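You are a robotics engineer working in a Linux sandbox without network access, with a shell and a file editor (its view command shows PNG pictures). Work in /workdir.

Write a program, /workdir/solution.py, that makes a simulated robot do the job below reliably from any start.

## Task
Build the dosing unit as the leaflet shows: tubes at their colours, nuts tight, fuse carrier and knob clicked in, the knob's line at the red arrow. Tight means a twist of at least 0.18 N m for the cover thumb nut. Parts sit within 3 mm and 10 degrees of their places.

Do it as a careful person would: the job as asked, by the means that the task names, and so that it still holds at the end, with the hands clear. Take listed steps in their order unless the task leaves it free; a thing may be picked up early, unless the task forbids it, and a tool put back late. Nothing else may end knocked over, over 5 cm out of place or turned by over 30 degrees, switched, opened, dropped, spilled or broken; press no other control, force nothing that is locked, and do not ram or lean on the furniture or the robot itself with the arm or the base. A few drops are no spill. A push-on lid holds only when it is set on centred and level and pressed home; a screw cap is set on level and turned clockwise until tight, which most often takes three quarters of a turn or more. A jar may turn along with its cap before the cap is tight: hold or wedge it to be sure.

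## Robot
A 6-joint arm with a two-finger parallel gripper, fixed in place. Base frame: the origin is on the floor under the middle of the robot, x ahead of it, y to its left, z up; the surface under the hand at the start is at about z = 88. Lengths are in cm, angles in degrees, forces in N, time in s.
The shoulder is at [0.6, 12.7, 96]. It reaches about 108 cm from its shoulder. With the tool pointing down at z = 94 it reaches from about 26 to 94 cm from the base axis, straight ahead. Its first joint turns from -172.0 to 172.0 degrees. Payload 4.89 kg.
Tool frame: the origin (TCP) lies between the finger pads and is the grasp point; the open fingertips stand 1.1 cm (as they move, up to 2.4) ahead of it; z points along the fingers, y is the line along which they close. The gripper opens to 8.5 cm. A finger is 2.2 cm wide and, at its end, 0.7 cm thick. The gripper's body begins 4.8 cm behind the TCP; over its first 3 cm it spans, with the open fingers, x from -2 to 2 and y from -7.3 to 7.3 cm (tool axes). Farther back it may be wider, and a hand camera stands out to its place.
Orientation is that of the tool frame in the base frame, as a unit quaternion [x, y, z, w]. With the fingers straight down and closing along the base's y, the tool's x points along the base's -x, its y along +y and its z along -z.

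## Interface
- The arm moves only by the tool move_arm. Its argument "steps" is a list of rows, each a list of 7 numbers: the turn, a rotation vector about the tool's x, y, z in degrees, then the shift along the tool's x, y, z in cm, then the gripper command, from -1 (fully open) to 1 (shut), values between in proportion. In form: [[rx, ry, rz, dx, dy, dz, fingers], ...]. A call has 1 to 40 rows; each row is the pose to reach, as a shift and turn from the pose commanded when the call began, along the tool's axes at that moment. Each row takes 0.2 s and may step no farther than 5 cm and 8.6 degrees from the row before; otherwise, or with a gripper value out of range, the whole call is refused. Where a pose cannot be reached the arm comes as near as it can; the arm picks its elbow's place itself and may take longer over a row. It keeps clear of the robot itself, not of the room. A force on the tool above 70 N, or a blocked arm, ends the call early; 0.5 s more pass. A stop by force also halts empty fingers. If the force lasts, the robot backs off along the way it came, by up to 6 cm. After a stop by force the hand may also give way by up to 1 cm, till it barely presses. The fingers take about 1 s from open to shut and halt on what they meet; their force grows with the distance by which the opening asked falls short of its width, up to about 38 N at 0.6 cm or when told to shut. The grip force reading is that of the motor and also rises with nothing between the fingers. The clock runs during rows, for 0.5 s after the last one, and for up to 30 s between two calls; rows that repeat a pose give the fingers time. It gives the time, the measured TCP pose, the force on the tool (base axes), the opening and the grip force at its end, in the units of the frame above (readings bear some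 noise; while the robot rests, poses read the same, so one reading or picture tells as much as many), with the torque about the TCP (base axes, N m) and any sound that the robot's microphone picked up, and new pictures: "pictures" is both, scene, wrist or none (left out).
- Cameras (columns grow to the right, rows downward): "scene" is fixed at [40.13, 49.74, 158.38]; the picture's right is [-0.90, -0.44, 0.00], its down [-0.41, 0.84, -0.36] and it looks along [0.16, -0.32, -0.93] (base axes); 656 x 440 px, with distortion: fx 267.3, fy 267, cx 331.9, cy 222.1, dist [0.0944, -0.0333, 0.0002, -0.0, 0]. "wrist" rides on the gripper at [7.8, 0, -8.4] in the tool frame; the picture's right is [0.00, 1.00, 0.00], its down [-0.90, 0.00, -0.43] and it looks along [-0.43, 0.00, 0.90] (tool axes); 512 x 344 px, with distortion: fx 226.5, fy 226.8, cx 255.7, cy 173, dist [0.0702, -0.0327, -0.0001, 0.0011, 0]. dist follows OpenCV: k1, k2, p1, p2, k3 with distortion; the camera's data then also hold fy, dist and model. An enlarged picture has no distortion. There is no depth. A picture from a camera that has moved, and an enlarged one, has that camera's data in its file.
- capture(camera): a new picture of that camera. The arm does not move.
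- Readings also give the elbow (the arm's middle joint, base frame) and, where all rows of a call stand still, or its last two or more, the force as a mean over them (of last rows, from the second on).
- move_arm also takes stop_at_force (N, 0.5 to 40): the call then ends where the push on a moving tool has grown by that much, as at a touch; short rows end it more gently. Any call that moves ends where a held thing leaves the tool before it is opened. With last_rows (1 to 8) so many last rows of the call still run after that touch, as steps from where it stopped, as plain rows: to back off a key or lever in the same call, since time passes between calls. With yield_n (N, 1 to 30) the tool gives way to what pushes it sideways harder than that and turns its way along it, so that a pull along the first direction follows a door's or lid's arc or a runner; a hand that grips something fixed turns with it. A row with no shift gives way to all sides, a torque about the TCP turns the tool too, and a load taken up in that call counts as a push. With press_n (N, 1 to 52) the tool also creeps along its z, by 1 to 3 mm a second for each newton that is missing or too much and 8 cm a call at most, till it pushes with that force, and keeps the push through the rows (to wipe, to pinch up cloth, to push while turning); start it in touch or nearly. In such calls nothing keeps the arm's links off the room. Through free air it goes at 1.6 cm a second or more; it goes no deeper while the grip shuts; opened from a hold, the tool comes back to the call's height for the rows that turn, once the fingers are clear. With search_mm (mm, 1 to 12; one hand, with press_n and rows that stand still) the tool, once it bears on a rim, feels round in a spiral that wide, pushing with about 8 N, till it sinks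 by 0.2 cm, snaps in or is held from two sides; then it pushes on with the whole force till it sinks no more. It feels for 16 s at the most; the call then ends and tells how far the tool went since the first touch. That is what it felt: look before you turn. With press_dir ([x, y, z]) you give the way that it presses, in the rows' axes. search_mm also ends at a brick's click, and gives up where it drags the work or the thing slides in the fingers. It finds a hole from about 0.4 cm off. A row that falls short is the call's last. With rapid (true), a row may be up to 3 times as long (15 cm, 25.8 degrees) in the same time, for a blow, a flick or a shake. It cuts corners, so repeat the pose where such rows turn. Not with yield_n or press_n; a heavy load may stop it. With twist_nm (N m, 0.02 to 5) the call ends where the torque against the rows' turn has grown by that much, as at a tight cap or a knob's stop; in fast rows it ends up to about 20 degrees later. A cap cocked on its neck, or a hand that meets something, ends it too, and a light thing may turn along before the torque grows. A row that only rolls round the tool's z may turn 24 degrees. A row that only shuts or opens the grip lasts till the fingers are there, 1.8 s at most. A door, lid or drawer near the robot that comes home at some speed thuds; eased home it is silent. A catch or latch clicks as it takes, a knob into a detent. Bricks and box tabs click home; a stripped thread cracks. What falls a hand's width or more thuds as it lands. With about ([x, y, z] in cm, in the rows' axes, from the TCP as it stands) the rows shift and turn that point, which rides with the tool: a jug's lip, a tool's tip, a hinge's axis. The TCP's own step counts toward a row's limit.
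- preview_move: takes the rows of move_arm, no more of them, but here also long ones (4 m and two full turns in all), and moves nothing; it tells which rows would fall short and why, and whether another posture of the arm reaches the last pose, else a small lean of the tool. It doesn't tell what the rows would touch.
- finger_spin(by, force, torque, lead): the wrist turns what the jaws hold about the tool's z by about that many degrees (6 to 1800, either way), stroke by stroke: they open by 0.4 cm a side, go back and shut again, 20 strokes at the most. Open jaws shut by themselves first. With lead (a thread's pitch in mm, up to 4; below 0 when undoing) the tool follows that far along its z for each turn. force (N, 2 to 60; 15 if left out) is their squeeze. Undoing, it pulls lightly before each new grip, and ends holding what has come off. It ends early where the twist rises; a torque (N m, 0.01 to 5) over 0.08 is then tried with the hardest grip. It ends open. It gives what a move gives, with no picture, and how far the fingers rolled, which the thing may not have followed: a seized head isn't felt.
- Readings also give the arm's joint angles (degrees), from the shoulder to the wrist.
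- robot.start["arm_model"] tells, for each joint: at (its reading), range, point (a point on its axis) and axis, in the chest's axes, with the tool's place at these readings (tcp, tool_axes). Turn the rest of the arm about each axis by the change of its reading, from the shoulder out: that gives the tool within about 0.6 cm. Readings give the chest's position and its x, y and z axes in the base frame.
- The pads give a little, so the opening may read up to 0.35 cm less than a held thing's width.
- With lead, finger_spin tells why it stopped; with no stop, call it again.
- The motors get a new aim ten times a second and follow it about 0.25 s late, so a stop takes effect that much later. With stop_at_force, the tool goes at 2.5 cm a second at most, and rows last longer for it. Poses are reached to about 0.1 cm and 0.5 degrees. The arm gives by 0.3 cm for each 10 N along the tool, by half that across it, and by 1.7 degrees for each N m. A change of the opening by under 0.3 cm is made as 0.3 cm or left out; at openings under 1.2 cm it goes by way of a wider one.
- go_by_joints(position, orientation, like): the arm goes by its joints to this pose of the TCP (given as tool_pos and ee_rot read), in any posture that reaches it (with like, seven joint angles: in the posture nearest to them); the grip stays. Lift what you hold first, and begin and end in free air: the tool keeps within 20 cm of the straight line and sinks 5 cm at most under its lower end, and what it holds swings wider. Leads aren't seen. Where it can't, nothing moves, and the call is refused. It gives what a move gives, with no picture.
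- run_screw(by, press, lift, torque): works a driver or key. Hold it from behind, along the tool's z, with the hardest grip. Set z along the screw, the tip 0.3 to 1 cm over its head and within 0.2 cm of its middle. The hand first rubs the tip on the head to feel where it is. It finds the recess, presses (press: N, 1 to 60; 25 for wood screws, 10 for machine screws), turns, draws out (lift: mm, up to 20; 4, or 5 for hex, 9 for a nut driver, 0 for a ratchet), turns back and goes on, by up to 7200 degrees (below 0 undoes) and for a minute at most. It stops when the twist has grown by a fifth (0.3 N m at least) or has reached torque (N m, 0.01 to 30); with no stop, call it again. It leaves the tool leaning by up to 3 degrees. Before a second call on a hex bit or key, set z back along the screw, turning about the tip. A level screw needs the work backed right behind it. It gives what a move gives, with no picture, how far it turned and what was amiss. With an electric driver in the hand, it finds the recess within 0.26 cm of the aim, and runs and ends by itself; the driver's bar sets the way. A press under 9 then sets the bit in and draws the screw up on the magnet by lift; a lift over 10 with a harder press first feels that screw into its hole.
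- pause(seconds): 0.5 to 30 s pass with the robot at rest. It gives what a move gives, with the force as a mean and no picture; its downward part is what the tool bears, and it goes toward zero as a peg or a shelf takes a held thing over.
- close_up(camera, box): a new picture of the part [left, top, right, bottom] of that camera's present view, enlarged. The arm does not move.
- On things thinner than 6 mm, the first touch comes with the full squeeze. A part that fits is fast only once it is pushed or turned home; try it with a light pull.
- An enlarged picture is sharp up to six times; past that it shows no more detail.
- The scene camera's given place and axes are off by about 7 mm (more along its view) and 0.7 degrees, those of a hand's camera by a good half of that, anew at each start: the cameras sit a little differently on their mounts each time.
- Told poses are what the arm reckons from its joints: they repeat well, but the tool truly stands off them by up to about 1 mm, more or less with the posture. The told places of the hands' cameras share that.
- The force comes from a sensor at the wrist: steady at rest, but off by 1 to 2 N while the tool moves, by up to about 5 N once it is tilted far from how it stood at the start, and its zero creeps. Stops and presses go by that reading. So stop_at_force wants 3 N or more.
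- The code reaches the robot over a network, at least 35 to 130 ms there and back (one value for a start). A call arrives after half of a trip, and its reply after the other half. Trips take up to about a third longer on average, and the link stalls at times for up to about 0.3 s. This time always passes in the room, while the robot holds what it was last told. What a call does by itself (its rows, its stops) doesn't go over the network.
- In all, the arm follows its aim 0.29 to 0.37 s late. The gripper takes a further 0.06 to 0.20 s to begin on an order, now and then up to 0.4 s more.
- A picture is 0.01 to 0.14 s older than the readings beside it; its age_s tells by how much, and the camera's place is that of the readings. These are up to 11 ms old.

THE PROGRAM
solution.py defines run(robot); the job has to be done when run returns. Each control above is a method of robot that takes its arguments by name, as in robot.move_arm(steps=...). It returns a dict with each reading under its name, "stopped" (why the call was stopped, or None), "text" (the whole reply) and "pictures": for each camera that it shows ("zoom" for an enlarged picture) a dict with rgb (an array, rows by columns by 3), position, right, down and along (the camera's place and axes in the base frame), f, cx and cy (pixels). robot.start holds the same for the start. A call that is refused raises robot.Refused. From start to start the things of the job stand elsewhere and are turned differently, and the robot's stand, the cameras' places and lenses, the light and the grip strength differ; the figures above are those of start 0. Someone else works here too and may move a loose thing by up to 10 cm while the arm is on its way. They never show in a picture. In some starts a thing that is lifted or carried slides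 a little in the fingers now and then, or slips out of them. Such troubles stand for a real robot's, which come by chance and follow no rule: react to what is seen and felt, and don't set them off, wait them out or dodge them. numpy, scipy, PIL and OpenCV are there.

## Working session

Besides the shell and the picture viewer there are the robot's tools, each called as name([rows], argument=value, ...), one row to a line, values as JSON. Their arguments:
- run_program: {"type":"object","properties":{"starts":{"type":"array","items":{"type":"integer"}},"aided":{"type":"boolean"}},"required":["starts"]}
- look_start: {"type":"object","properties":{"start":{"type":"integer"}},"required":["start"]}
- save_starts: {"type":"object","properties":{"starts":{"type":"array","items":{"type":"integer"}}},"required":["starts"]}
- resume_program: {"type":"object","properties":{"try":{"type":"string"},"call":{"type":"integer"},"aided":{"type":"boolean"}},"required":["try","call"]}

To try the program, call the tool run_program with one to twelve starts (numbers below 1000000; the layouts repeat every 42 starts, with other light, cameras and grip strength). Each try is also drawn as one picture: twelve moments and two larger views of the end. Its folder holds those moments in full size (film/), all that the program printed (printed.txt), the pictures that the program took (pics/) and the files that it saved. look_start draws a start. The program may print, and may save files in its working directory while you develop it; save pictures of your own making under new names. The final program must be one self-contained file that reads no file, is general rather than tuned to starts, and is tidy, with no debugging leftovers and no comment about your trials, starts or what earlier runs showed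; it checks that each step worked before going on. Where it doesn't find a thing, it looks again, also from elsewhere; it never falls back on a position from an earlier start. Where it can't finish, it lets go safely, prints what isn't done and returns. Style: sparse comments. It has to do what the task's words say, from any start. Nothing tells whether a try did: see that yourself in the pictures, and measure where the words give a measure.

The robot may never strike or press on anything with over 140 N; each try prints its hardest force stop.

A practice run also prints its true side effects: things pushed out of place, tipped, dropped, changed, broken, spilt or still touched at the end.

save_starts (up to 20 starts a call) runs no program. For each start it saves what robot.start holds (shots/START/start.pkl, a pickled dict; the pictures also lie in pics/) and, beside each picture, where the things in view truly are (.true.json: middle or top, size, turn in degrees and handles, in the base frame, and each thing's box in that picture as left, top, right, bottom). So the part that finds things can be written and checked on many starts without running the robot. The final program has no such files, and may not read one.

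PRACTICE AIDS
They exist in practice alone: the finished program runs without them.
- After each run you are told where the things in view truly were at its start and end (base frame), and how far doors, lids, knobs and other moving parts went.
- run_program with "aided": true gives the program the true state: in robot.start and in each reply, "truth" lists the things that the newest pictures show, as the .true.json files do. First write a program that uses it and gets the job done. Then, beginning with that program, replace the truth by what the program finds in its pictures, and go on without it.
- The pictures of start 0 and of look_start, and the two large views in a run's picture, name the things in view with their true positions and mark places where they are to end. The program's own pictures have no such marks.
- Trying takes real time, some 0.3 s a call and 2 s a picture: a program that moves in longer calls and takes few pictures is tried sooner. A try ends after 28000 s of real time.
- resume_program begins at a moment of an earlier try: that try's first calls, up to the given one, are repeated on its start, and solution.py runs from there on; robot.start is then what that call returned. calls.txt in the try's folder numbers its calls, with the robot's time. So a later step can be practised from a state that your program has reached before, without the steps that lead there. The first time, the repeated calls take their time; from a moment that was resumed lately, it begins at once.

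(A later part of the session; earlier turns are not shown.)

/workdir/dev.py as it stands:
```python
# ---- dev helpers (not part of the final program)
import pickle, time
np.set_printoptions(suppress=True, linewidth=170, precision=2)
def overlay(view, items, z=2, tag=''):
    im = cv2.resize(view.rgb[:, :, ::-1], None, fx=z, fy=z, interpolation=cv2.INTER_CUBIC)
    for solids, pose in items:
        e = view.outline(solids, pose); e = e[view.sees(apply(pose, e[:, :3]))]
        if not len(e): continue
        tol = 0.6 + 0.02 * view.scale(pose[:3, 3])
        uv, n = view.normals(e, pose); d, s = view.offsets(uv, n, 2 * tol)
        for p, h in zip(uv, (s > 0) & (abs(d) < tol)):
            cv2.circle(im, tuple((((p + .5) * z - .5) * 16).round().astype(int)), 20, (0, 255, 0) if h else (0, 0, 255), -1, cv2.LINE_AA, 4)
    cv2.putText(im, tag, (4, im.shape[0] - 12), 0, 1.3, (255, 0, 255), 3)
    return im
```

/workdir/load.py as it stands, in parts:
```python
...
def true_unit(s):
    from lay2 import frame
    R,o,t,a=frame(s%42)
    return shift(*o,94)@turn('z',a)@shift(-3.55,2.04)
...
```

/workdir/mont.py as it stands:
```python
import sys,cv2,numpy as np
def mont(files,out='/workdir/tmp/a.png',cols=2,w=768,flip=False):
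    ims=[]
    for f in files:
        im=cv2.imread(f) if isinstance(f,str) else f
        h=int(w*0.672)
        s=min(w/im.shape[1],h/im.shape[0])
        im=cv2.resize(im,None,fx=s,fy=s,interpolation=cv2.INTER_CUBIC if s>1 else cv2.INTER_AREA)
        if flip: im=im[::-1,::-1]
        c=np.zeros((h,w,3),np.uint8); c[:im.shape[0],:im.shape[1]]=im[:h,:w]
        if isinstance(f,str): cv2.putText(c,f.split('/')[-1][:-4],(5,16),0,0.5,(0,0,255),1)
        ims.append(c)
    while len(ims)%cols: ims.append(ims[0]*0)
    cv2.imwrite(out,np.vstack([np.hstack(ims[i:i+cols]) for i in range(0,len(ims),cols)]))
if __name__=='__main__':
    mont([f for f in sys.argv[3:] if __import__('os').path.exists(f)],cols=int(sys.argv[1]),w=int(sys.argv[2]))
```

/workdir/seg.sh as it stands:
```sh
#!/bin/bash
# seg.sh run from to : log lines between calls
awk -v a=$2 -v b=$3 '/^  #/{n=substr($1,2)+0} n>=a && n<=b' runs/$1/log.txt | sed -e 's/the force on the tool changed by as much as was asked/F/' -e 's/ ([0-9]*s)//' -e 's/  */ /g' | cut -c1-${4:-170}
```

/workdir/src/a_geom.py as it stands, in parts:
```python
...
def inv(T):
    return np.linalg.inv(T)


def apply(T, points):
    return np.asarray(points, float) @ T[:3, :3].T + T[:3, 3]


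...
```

View /workdir/tmp/a.png

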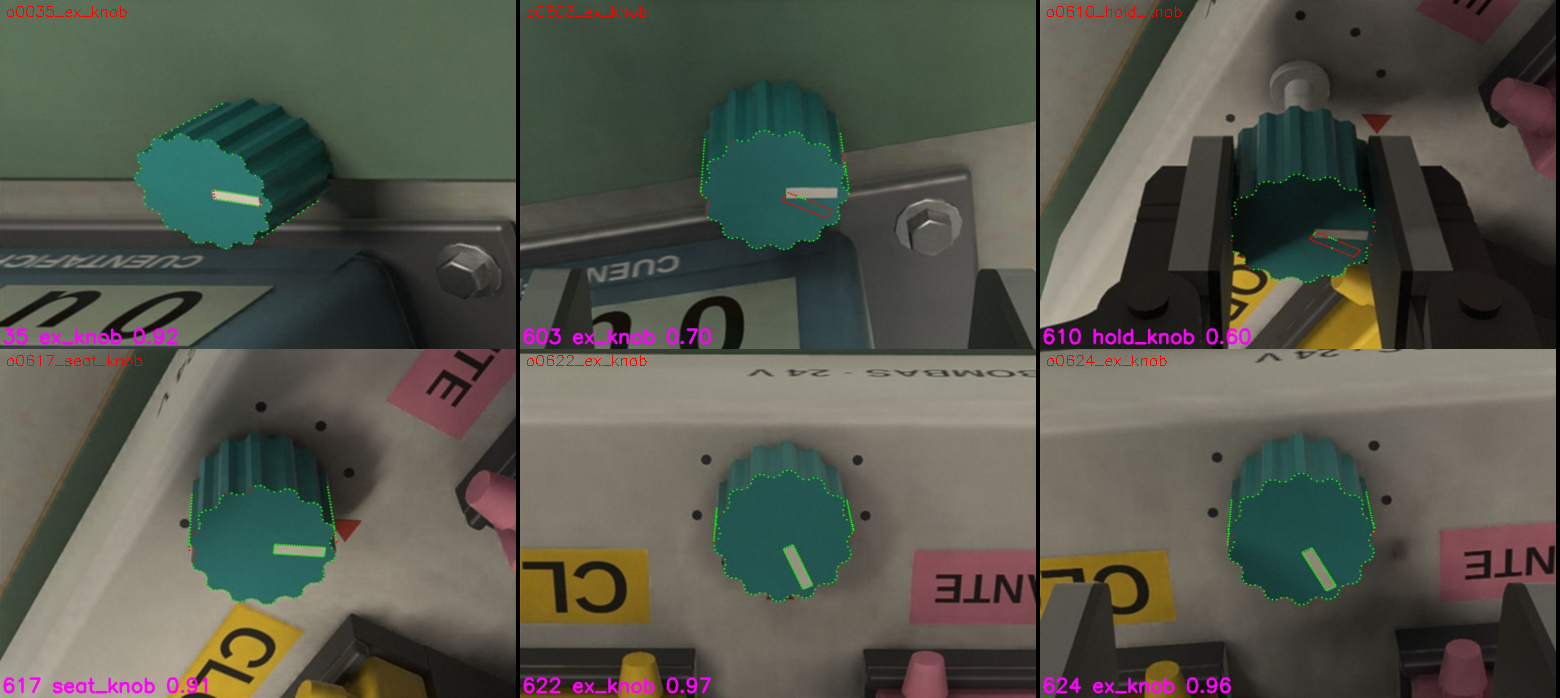

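```bash
cd /workdir && ./seg.sh 023_start178 428 452 170 | cut -c1-170; python3 mont.py 4 390 $(ls runs/023_start178/o04[3-7]*_ex_nut* | head -4) $(ls runs/023_start209/o06[2-9]*_ex_knob* | head -4) $(ls runs/023_start209/o0[78]*_ex_knob* | head -4)
```

```text
 #428 t768 steps=1 stop_a=8 [ 15.55 -22.82 -2.06] y-3 l0 j-10 F[-0.5, 1.4, -0.1] M0.0 w3.53 g0.0 
 #429 t770 steps=3 [ 15.56 -22.81 -2.06] y-3 l0 j-10 F[-0.4, 0.9, 0.1] M0.01 w2.52 g30.5 
 #430 t771 steps=3 [ 15.57 -22.78 1.86] y-3 l0 j-10 F[-0.1, 0.7, -0.3] M-0.03 w2.52 g30.7 
 #431 t774 steps=11 [ 4.53 -11.81 8.85] y-0 l0 j-6 F[-0.3, 0.4, -0.1] M-0.01 w4.01 g0.2 heard: thud | TEST left the tool
MISHAP 431 it left the fingers
 #432 t776 steps=3 [ 4.52 -11.82 8.85] y-0 l0 j-6 F[0.1, 0.0, -0.2] M0.0 w4.61 g0.0 
 #433 t777 steps=3 [ 4.5 -11.81 12.02] y-0 l0 j-6 F[-0.9, 1.0, -0.1] M-0.02 w4.61 g0.1 
 #434 t778 steps=2 [ 4.5 -11.81 12.03] y-0 l0 j-6 F[-0.7, 1.2, -0.2] M-0.02 w8.52 g0.1 
glance 435 ['nut']
examine 436 nut [19. -3.8 -3.9] [20.14 -4.09 -6. ] yaw-1.6 tilt0.0 0.28
anyhow 436 nut [20.55 -3.57 -4.87] yaw-123.9 tilt41.0 0.91
plan NONE [array([20.08, -3.21, -4.2 ])]
MISHAP 436 there was no room to take it
 #437 t808 steps=3 [ 4.5 -11.81 12.02] y-0 l0 j-6 F[-0.6, 0.9, -0.5] M-0.02 w8.52 g0.0 
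 #438 t809 steps=1 [ 4.5 -11.81 12.02] y-0 l0 j-6 F[-0.8, 1.0, -0.2] M-0.02 w8.52 g0.0 
 #439 t811 steps=7 [14.96 -3.17 12.01] y-0 l0 j1 F[-0.7, 1.0, 0.0] M-0.03 w8.52 g0.1 
glance 440 ['nut']
examine 441 nut [20.2 -3.3 -5.1] [19.56 -3.07 -4.8 ] yaw6.0 tilt0.0 0.31
anyhow 441 nut [20.43 -3.6 -4.75] yaw-90.5 tilt40.6 0.92
plan NONE [array([19.98, -3.23, -4.07])]
MISHAP 441 there was no room to take it
 #442 t840 steps=3 [14.96 -3.18 12.01] y-0 l0 j1 F[-0.7, 0.5, -0.2] M-0.04 w8.52 g0.0 
 #443 t841 steps=1 [14.96 -3.18 12.01] y-0 l0 j1 F[-0.6, 0.9, 0.3] M-0.03 w8.52 g0.1 
 #444 t842 steps=2 [14.98 -3.28 12. ] y-0 l0 j1 F[0.0, 0.8, 0.2] M-0.03 w8.52 g0.0 
glance 445 ['nut']
examine 446 nut [20.2 -3.2 -5.1] [19.6 -3.06 -4.8 ] yaw-1.2 tilt0.0 0.42
anyhow 446 nut [20.47 -3.61 -4.8 ] yaw-108.2 tilt40.4 0.92
plan NONE [array([20.02, -3.25, -4.12])]
MISHAP 446 there was no room to take it
 #447 t871 steps=3 [14.99 -3.27 12. ] y-0 l0 j1 F[-0.1, 1.0, 0.2] M-0.03 w8.52 g0.1 
 #448 t872 steps=1 [14.99 -3.27 12. ] y-0 l0 j1 F[-0.3, 1.1, -0.3] M-0.02 w8.52 g0.1 
 #449 t873 steps=2 [15.05 -3.25 12. ] y-0 l0 j1 F[-0.3, 1.1, 0.5] M-0.01 w8.52 g0.0 
glance 450 ['nut']
examine 451 nut [20.1 -3.3 -5.1] [19.58 -3.06 -4.8 ] yaw2.9 tilt0.0 0.30
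anyhow 451 nut [20.45 -3.59 -4.81] yaw-124.0 tilt40.4 0.93
plan NONE [array([20. , -3.22, -4.12])]
MISHAP 451 there was no room to take it
 #452 t903 steps=3 [15.05 -3.23 12. ] y-0 l0 j1 F[-0.4, 1.3, 0.4] M-0.01 w8.52 g0.0 
```

```bash
cd /workdir && awk '/^===== knob/{f=1} /^===== fuse/{f=0} f' runs/023_start209/log.txt | grep -E "MISHAP|^plan|press_|examine.* 0\.[6-9].$|anyhow.* 0\.[6-9].$" | cut -c1-150 | sed 's/ ([0-9]*s) t[0-9]*//' | tr -s ' ' | head -48
```

```text
plan 1.0 w2.4 [ 18.21 -13.18 -3.65] yaw-2 lean10 tip [0.12 0. 0.46] -> [-9.4 -5.9 0.2] yaw-0.5 tilt0.0
examine 617 knob [ 18.2 -13.2 -3.7] [ 18.23 -13.29 -4.82] yaw-1.2 tilt0.0 0.93
plan 1.1 w2.4 [ 18.23 -13.29 -3.67] yaw-1 lean10 tip [0.12 0. 0.46] -> [-9.4 -5.9 0.2] yaw-0.5 tilt0.0
MISHAP 622 it left the fingers
anyhow 633 knob [20.21 1.17 -4.58] yaw138.5 tilt57.0 0.91
plan NONE [array([19.77, 2.03, -3.96])]
 #637 steps=5 press_=5 press_=[0.258819045102521, -0.0, 0.9659258262890682] [19.18 1.52 -0.64] y30 l15 j-39 F[1.3, 1.2, 4.0] M-0.05 w0.0 
 #638 steps=13 stop_a=15 press_=5 press_=[0.258819045102521, -0.0, 0.9659258262890682] [16.82 0.96 -2.19] y30 l15 j-39 F[0.1, 3.6, 3.5] 
MISHAP 638 there was no room to take it
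anyhow 643 knob [20.47 1.16 -4.95] yaw-67.4 tilt60.1 0.82
plan NONE [array([20.08, 2.08, -4.38])]
 #646 steps=5 press_=5 press_=[0.258819045102521, -0.0, 0.9659258262890682] [19.17 1.95 -0.93] y-0 l15 j-7 F[-1.5, 1.2, 5.1] M-0.05 w0.0 
 #647 steps=13 stop_a=15 press_=5 press_=[0.258819045102521, -0.0, 0.9659258262890682] [17.42 3.62 -2.21] y-0 l15 j-6 F[2.0, 1.4, 2.0] M
MISHAP 647 there was no room to take it
anyhow 698 knob [18.16 1.95 -3.42] yaw-122.2 tilt46.0 0.62
anyhow 739 knob [ -4.14 -55.8 -6.64] yaw-177.3 tilt53.9 0.61
plan 29.3 w2.4 [18.98 2.06 -2.62] yaw4 lean15 tip [-0.24 0.24 0.95] -> [-20. -11.43 -4.75] yaw30.0 tilt90.0
MISHAP 750 it is no longer there
anyhow 801 knob [18.2 1.97 -3.5 ] yaw-121.7 tilt45.9 0.63
anyhow 831 knob [ -2.94 -53.16 -5.32] yaw106.0 tilt31.9 0.74
plan 3.8 w2.4 [ -2.89 -53.77 -4.35] yaw-77 lean5 tip [-0.35 0. 0.54] -> [-9.4 -5.9 0.2] yaw-0.5 tilt0.0
plan NONE [array([ -4.07, -56.73, -5.96])]
 #836 steps=5 press_=5 press_=[1.2246467991473532e-16, -0.0, 1.0] [ -4.16 -56.43 -3.5 ] y-90 l0 j41 F[-0.4, 0.2, 5.8] M-0.01 w0.0 g27.8 
 #837 steps=13 stop_a=15 press_=5 press_=[1.2246467991473532e-16, -0.0, 1.0] [ -5.87 -54.69 -3.53] y-90 l0 j40 F[1.9, 0.4, 4.5] M-0.01 w0
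MISHAP 837 there was no room to take it
anyhow 842 knob [ -6.96 -54.11 -4.35] yaw94.7 tilt87.4 0.69
plan 24.0 w2.4 [ -6.86 -55.26 -4.29] yaw96 lean34 tip [-0.22 -0.39 1.12] -> [ -3. -32. -4.8] yaw-150.0 tilt0.0
MISHAP 844 it is no longer there
anyhow 856 knob [ -3.91 -52.79 -5.05] yaw-118.9 tilt52.1 0.64
plan 17.4 w2.4 [ -3.83 -53.7 -4.34] yaw-80 lean9 tip [0.46 0.27 0.9 ] -> [ -3. -32. -4.8] yaw-45.0 tilt0.0
anyhow 858 knob [ -4.35 -53.17 -4.64] yaw95.0 tilt64.2 0.67
plan 26.9 w2.4 [ -4.26 -54.2 -4.14] yaw-63 lean39 tip [ 0.06 -0.04 1.08] -> [ -3. -32. -4.8] yaw15.0 tilt0.0
anyhow 860 knob [ -4.52 -53.96 -5.93] yaw94.9 tilt78.9 0.65
plan NONE [array([ -4.42, -55.08, -5.71])]
 #864 steps=5 press_=5 press_=[1.2246467991473532e-16, -0.0, 1.0] [ -4.43 -55.19 -3.43] y60 l0 j-109 F[0.1, 0.2, 0.3] M0.0 w0.0 g27.1 
 #865 steps=13 stop_a=15 press_=5 press_=[1.2246467991473532e-16, -0.0, 1.0] [ -5.06 -52.84 -3.5 ] y60 l0 j-108 F[1.9, -1.4, 4.8] M-0.01 
MISHAP 865 there was no room to take it
anyhow 870 knob [ -7.71 -51.88 -4.17] yaw94.8 tilt91.0 0.72
plan 24.5 w2.4 [ -7.61 -53.02 -4.19] yaw94 lean38 tip [-0.45 0. 1.12] -> [ -3. -32. -4.8] yaw-90.0 tilt0.0
anyhow 872 knob [ -7.19 -53.42 -5.91] yaw-13.5 tilt36.4 0.67
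plan 4.4 w2.4 [ -7.41 -52.78 -4.98] yaw114 lean17 tip [-0. 0. 0.56] -> [-9.4 -5.9 0.2] yaw-0.5 tilt0.0
anyhow 874 knob [ -6.21 -51.81 -5.2 ] yaw94.8 tilt100.7 0.72
plan 27.9 w2.4 [ -6.12 -52.93 -5.41] yaw-85 lean11 tip [-0.1 0. 1.15] -> [-20. -31.43 -4.75] yaw30.0 tilt90.0
anyhow 876 knob [ -4.68 -51.64 -6.49] yaw95.0 tilt69.5 0.69
plan NONE [array([ -4.58, -52.71, -6.09])]
 #879 steps=5 press_=5 press_=[1.2246467991473532e-16, -0.0, 1.0] [ -4.56 -52.78 -3.51] y-0 l0 j-48 F[-0.7, 0.2, 4.8] M-0.01 w0.0 g27.9 
 #880 steps=13 stop_a=15 press_=5 press_=[1.2246467991473532e-16, -0.0, 1.0] [ -6.25 -51.01 -3.51] y-0 l0 j-48 F[2.4, 0.0, 4.5] M0.0 w0.0
MISHAP 880 there was no room to take it
```

```bash
cd /workdir && R=runs/023_start; python3 mont.py 4 390 ${R}178/o0435_gl* ${R}178/o0441_any* ${R}209/o0633_any* ${R}209/o0643_any* ${R}209/o0698_any* ${R}209/o0739_any* ${R}209/o0831_any* ${R}209/o0842_any* $(ls ${R}188/o0{17,18,19,2}*any* | head -4); awk '/MISHAP 170/{f=1} f' runs/023_start188/log.txt | grep -E "MISHAP|^plan|press_|examine.* 0\.[89].$|anyhow.* 0\.[89].$|^hold|^lowered|=====" | cut -c1-130 | sed 's/ ([0-9]*s) t[0-9]*//' | tr -s ' ' | head -50
```

```text
MISHAP 170 it left the fingers
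examine 207 roller [10.3 18.1 -3.6] [ 9.98 18.87 -3.9 ] yaw118.6 tilt90.0 0.90
plan 0.9 w1.78 [ 9.62 23.53 -3.59] yaw15 lean0 tip [-0. -0. 0.69] -> [1.8 0. 0.41] yaw165.0 tilt0.0
examine 209 roller [ 9.6 23.5 -3.6] [ 9.63 23.52 -4.81] yaw2.9 tilt0.0 0.99
plan 0.9 w1.78 [ 9.63 23.52 -3.58] yaw18 lean0 tip [0. 0. 0.69] -> [1.8 0. 0.41] yaw-15.0 tilt0.0
hold 216 roller [ 0.01 -0. -0. 0.01 0.17 -0.27] 0.7
lowered 0.07
===== roller [-1.8 -0. 0.41] call 222 real 685 cpu 87
plan 0.7 w1.78 [10.81 12.7 -3.59] yaw-31 lean0 tip [ 0. -0. 0.69] -> [-1.8 -0. 0.41] yaw15.0 tilt0.0
examine 225 roller [10.8 12.7 -3.6] [10.82 12.71 -4.81] yaw-1.2 tilt0.0 0.98
plan 0.7 w1.78 [10.82 12.71 -3.57] yaw-31 lean0 tip [ 0. -0. 0.69] -> [-1.8 -0. 0.41] yaw15.0 tilt0.0
hold 232 roller [-0.03 -0.05 -0. 0.14 0.27 0.36] 0.73
lowered 0.9
hold 237 roller [ 0.01 0.02 -0. 0.17 0.09 -0.65] 0.69
lowered 0.87
hold 242 roller [ 0.01 0. -0. -0.11 -0.03 0.3 ] 0.71
lowered 0.86
hold 247 roller [-0.05 -0. -0. -0.06 0.16 0.3 ] 0.75
lowered 0.84
MISHAP 250 it did not go on
hold 253 roller [-0.05 -0. 0. 0.07 1.76 -0.2 ] 0.68
lowered 0.04
plan 1.0 w1.78 [ -3. -26. -3.6] yaw165 lean0 tip [ 0. -0. 0.69] -> [-1.8 -0. 0.41] yaw-150.0 tilt0.0
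examine 259 roller [ -3. -26. -3.6] [ -2.99 -26.01 -4.81] yaw7.4 tilt0.0 0.93
plan 1.0 w1.78 [ -2.99 -26.01 -3.58] yaw157 lean0 tip [-0. 0. 0.69] -> [-1.8 -0. 0.41] yaw30.0 tilt0.0
hold 266 roller [-0.03 -0. 0. 0.08 2.12 -0.94] 0.66
lowered 0.09
===== roller [ 1.8 -11.8 0.41] call 272 real 870 cpu 96
plan 1.2 w1.78 [ 5.4 20.32 -3.59] yaw-105 lean0 tip [-0. -0. 0.69] -> [ 1.8 -11.8 0.41] yaw-75.0 tilt0.0
examine 275 roller [ 5.4 20.3 -3.6] [ 5.39 20.3 -4.81] yaw-3.0 tilt0.0 0.94
plan 1.0 w1.78 [ 5.39 20.3 -3.57] yaw-93 lean0 tip [-0. -0. 0.69] -> [ 1.8 -11.8 0.41] yaw-90.0 tilt0.0
hold 282 roller [-0.58 0. -1.03 -0.21 45.68 0.59] 0.73
MISHAP 284 the arm was stopped on its way
hold 287 roller [ 0.14 -0.01 0.57 0.04 2.04 -1.06] 0.35
hold 289 roller [-0.01 -0.05 0. 0.02 0.29 -0.62] 0.48
lowered 0.67
plan 20.0 w1.78 [10.57 17.78 -3.9 ] yaw-61 lean60 tip [0. 0.32 0.59] -> [-21. 26. -6.03] yaw75.0 tilt0.0
examine 296 roller [10.6 17.8 -3.9] [10.02 18.72 -3.89] yaw118.7 tilt89.9 0.83
plan 19.9 w1.78 [10.61 17.63 -3.89] yaw-61 lean60 tip [-0. -0.32 0.59] -> [-21. 26. -6.03] yaw-105.0 tilt0.0
MISHAP 301 it left the fingers
plan 9.9 w1.78 [-20.93 1.48 -4.9 ] yaw-94 lean20 tip [0.59 0.59 1.27] -> [ 1.8 -11.8 0.41] yaw135.0 tilt0.0
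examine 308 roller [-20.9 1.5 -4.9] [-20.98 1.56 -6.03] yaw164.5 tilt0.0 0.84
anyhow 308 roller [-20.98 1.55 -6.06] yaw86.0 tilt0.2 0.88
plan 4.5 w1.78 [-20.98 1.56 -4.8 ] yaw-90 lean10 tip [ 0.18 -0.66 0.8 ] -> [ 1.8 -11.8 0.41] yaw-105.0 tilt0.0
hold 315 roller [-0.01 0.01 0. 0.08 0.05 -0.48] 0.85
lowered 0.07
===== roller [ -1.8 -11.8 0.41] call 321 real 1064 cpu 108
plan 21.2 w1.78 [-21. 0. -5.1] yaw90 lean30 tip [-0. -0.22 1.11] -> [-21. -26. -6.03] yaw0.0 tilt0.0
MISHAP 324 it is no longer there
examine 336 roller [-0.7 0.1 3.2] [ 2.75 0.03 -0.03] yaw-178.9 tilt0.0 0.84
```

View /workdir/tmp/a.png

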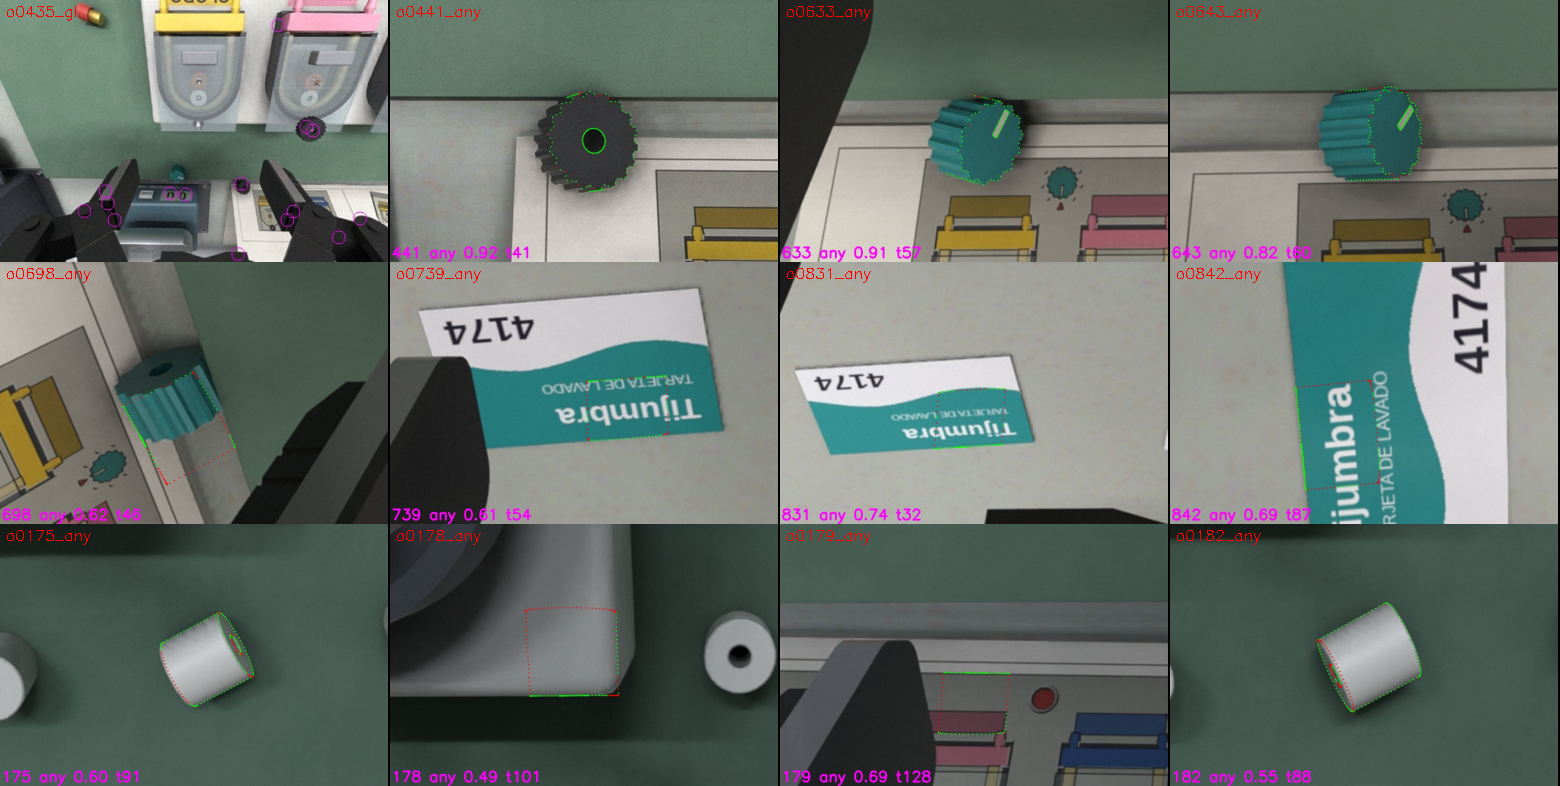

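```bash
cd /workdir && ls shots | head -3; ls shots/0/pics; python3 - <<'EOF'
exec(open('/workdir/load.py').read())
import json
for s in (0,8,20):
  U=true_unit(s)
  for f in glob.glob(f'shots/{s}/pics/*scene*.true.json'):
    d=json.load(open(f)); d=d if isinstance(d,list) else d.get('things',d)
    for t in d:
        if not any(k in t['name'] for k in ('pump','cartridge','nut')): print(s,t['name'],apply(inv(U),t.get('centre',t.get('top',[0,0,0]))).round(1),t.get('size'),t.get('yaw'))
EOF
awk '/MISHAP 324/{f=1} f' runs/023_start188/log.txt | grep -E "MISHAP|^plan|examine.* 0\.[89].$|anyhow.* 0\.[89].$|(examine|anyhow).*\[ *-(2[5-9]|3.)\.[0-9]* +(3[4-9]|4.)" | cut -c1-130 | tr -s ' ' | head -30
```

```text
0
1
10
000_scene.json
000_scene.png
000_scene.true.json
000_wrist.json
000_wrist.png
000_wrist.true.json
MISHAP 324 it is no longer there
examine 336 roller [-0.7 0.1 3.2] [ 2.75 0.03 -0.03] yaw-178.9 tilt0.0 0.84
plan 58.0 w1.78 [2.75 0.03 1.2 ] yaw1 lean0 tip [ 0.8 -0. 0.98] -> [ -1.8 -11.8 0.41] yaw180.0 tilt0.0
examine 338 roller [2.8 0. 1.2] [ 2.19 0.09 -0.03] yaw-171.3 tilt0.0 0.85
MISHAP 338 it is no longer there
examine 453 roller [-29.4 38.6 -4.8] [-28.45 38.83 -5.1 ] yaw-1.3 tilt90.0 0.55
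anyhow 453 roller [-29.32 39.68 -5.2 ] yaw86.7 tilt106.4 0.60
examine 504 roller [-0.8 8. 3.8] [-1.88 12.45 -0.03] yaw-3.4 tilt0.0 0.82
examine 521 roller [2.6 8.5 2.8] [ 1.68 12.68 -0.03] yaw177.5 tilt0.0 0.89
examine 549 roller [1.6 8.5 3.8] [ 1.91 12.77 -0.03] yaw-0.2 tilt0.0 0.90
plan NONE [array([ 1.91, 12.77, 1.21])]
MISHAP 549 there was no room to take it
examine 574 roller [ 0. -7.8 3.8] [ 2.11 -12.5 -0.03] yaw0.0 tilt0.0 0.86
examine 599 roller [-3.5 15.5 3.8] [-1.44 11.17 -0.03] yaw180.0 tilt0.0 0.86
examine 634 roller [-0.6 0.1 3.2] [ 2.77 0.06 -0.03] yaw1.2 tilt0.0 0.82
examine 635 roller [ 0. -11. 2.8] [ 2.68 -12.17 -0.03] yaw-0.0 tilt0.0 0.87
plan 58.7 w1.78 [ 2.68 -12.17 1.2 ] yaw-15 lean0 tip [-0.77 0.21 1.13] -> [ -1.8 -11.8 0.41] yaw0.0 tilt0.0
examine 637 roller [ 2.7 -12.2 1.2] [ 2.08 -11.96 -0.03] yaw-11.2 tilt0.0 0.90
MISHAP 637 it is no longer there
examine 776 roller [-3.6 15.4 3.8] [-1.45 11.18 -0.03] yaw180.0 tilt0.0 0.86
examine 783 roller [-29.4 38.5 -4.8] [-30.15 38.89 -5.1 ] yaw177.5 tilt90.0 0.54
anyhow 783 roller [-30.15 38.85 -4.97] yaw177.7 tilt91.1 0.62
examine 807 roller [1.9 8.2 3.8] [ 1.8 12.84 -0.03] yaw-0.7 tilt0.0 0.90
plan NONE [array([ 1.8 , 12.84, 1.21])]
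MISHAP 807 there was no room to take it
examine 817 roller [-1.9 1.2 1.2] [-1.6 -0.38 -0.03] yaw-0.0 tilt0.0 0.92
examine 821 roller [ 0.9 13. 1.2] [ 2.02 11.88 -0.03] yaw5.6 tilt0.0 0.90
examine 860 roller [-3.7 15.4 3.8] [-1.45 11.18 -0.03] yaw180.0 tilt0.0 0.90
examine 890 roller [-0.7 -0.1 3.2] [ 2.72 0.06 -0.03] yaw1.2 tilt0.0 0.85
plan 57.6 w1.78 [2.72 0.06 1.21] yaw1 lean0 tip [-0.8 0. 0.98] -> [ -1.8 -11.8 0.41] yaw0.0 tilt0.0
```

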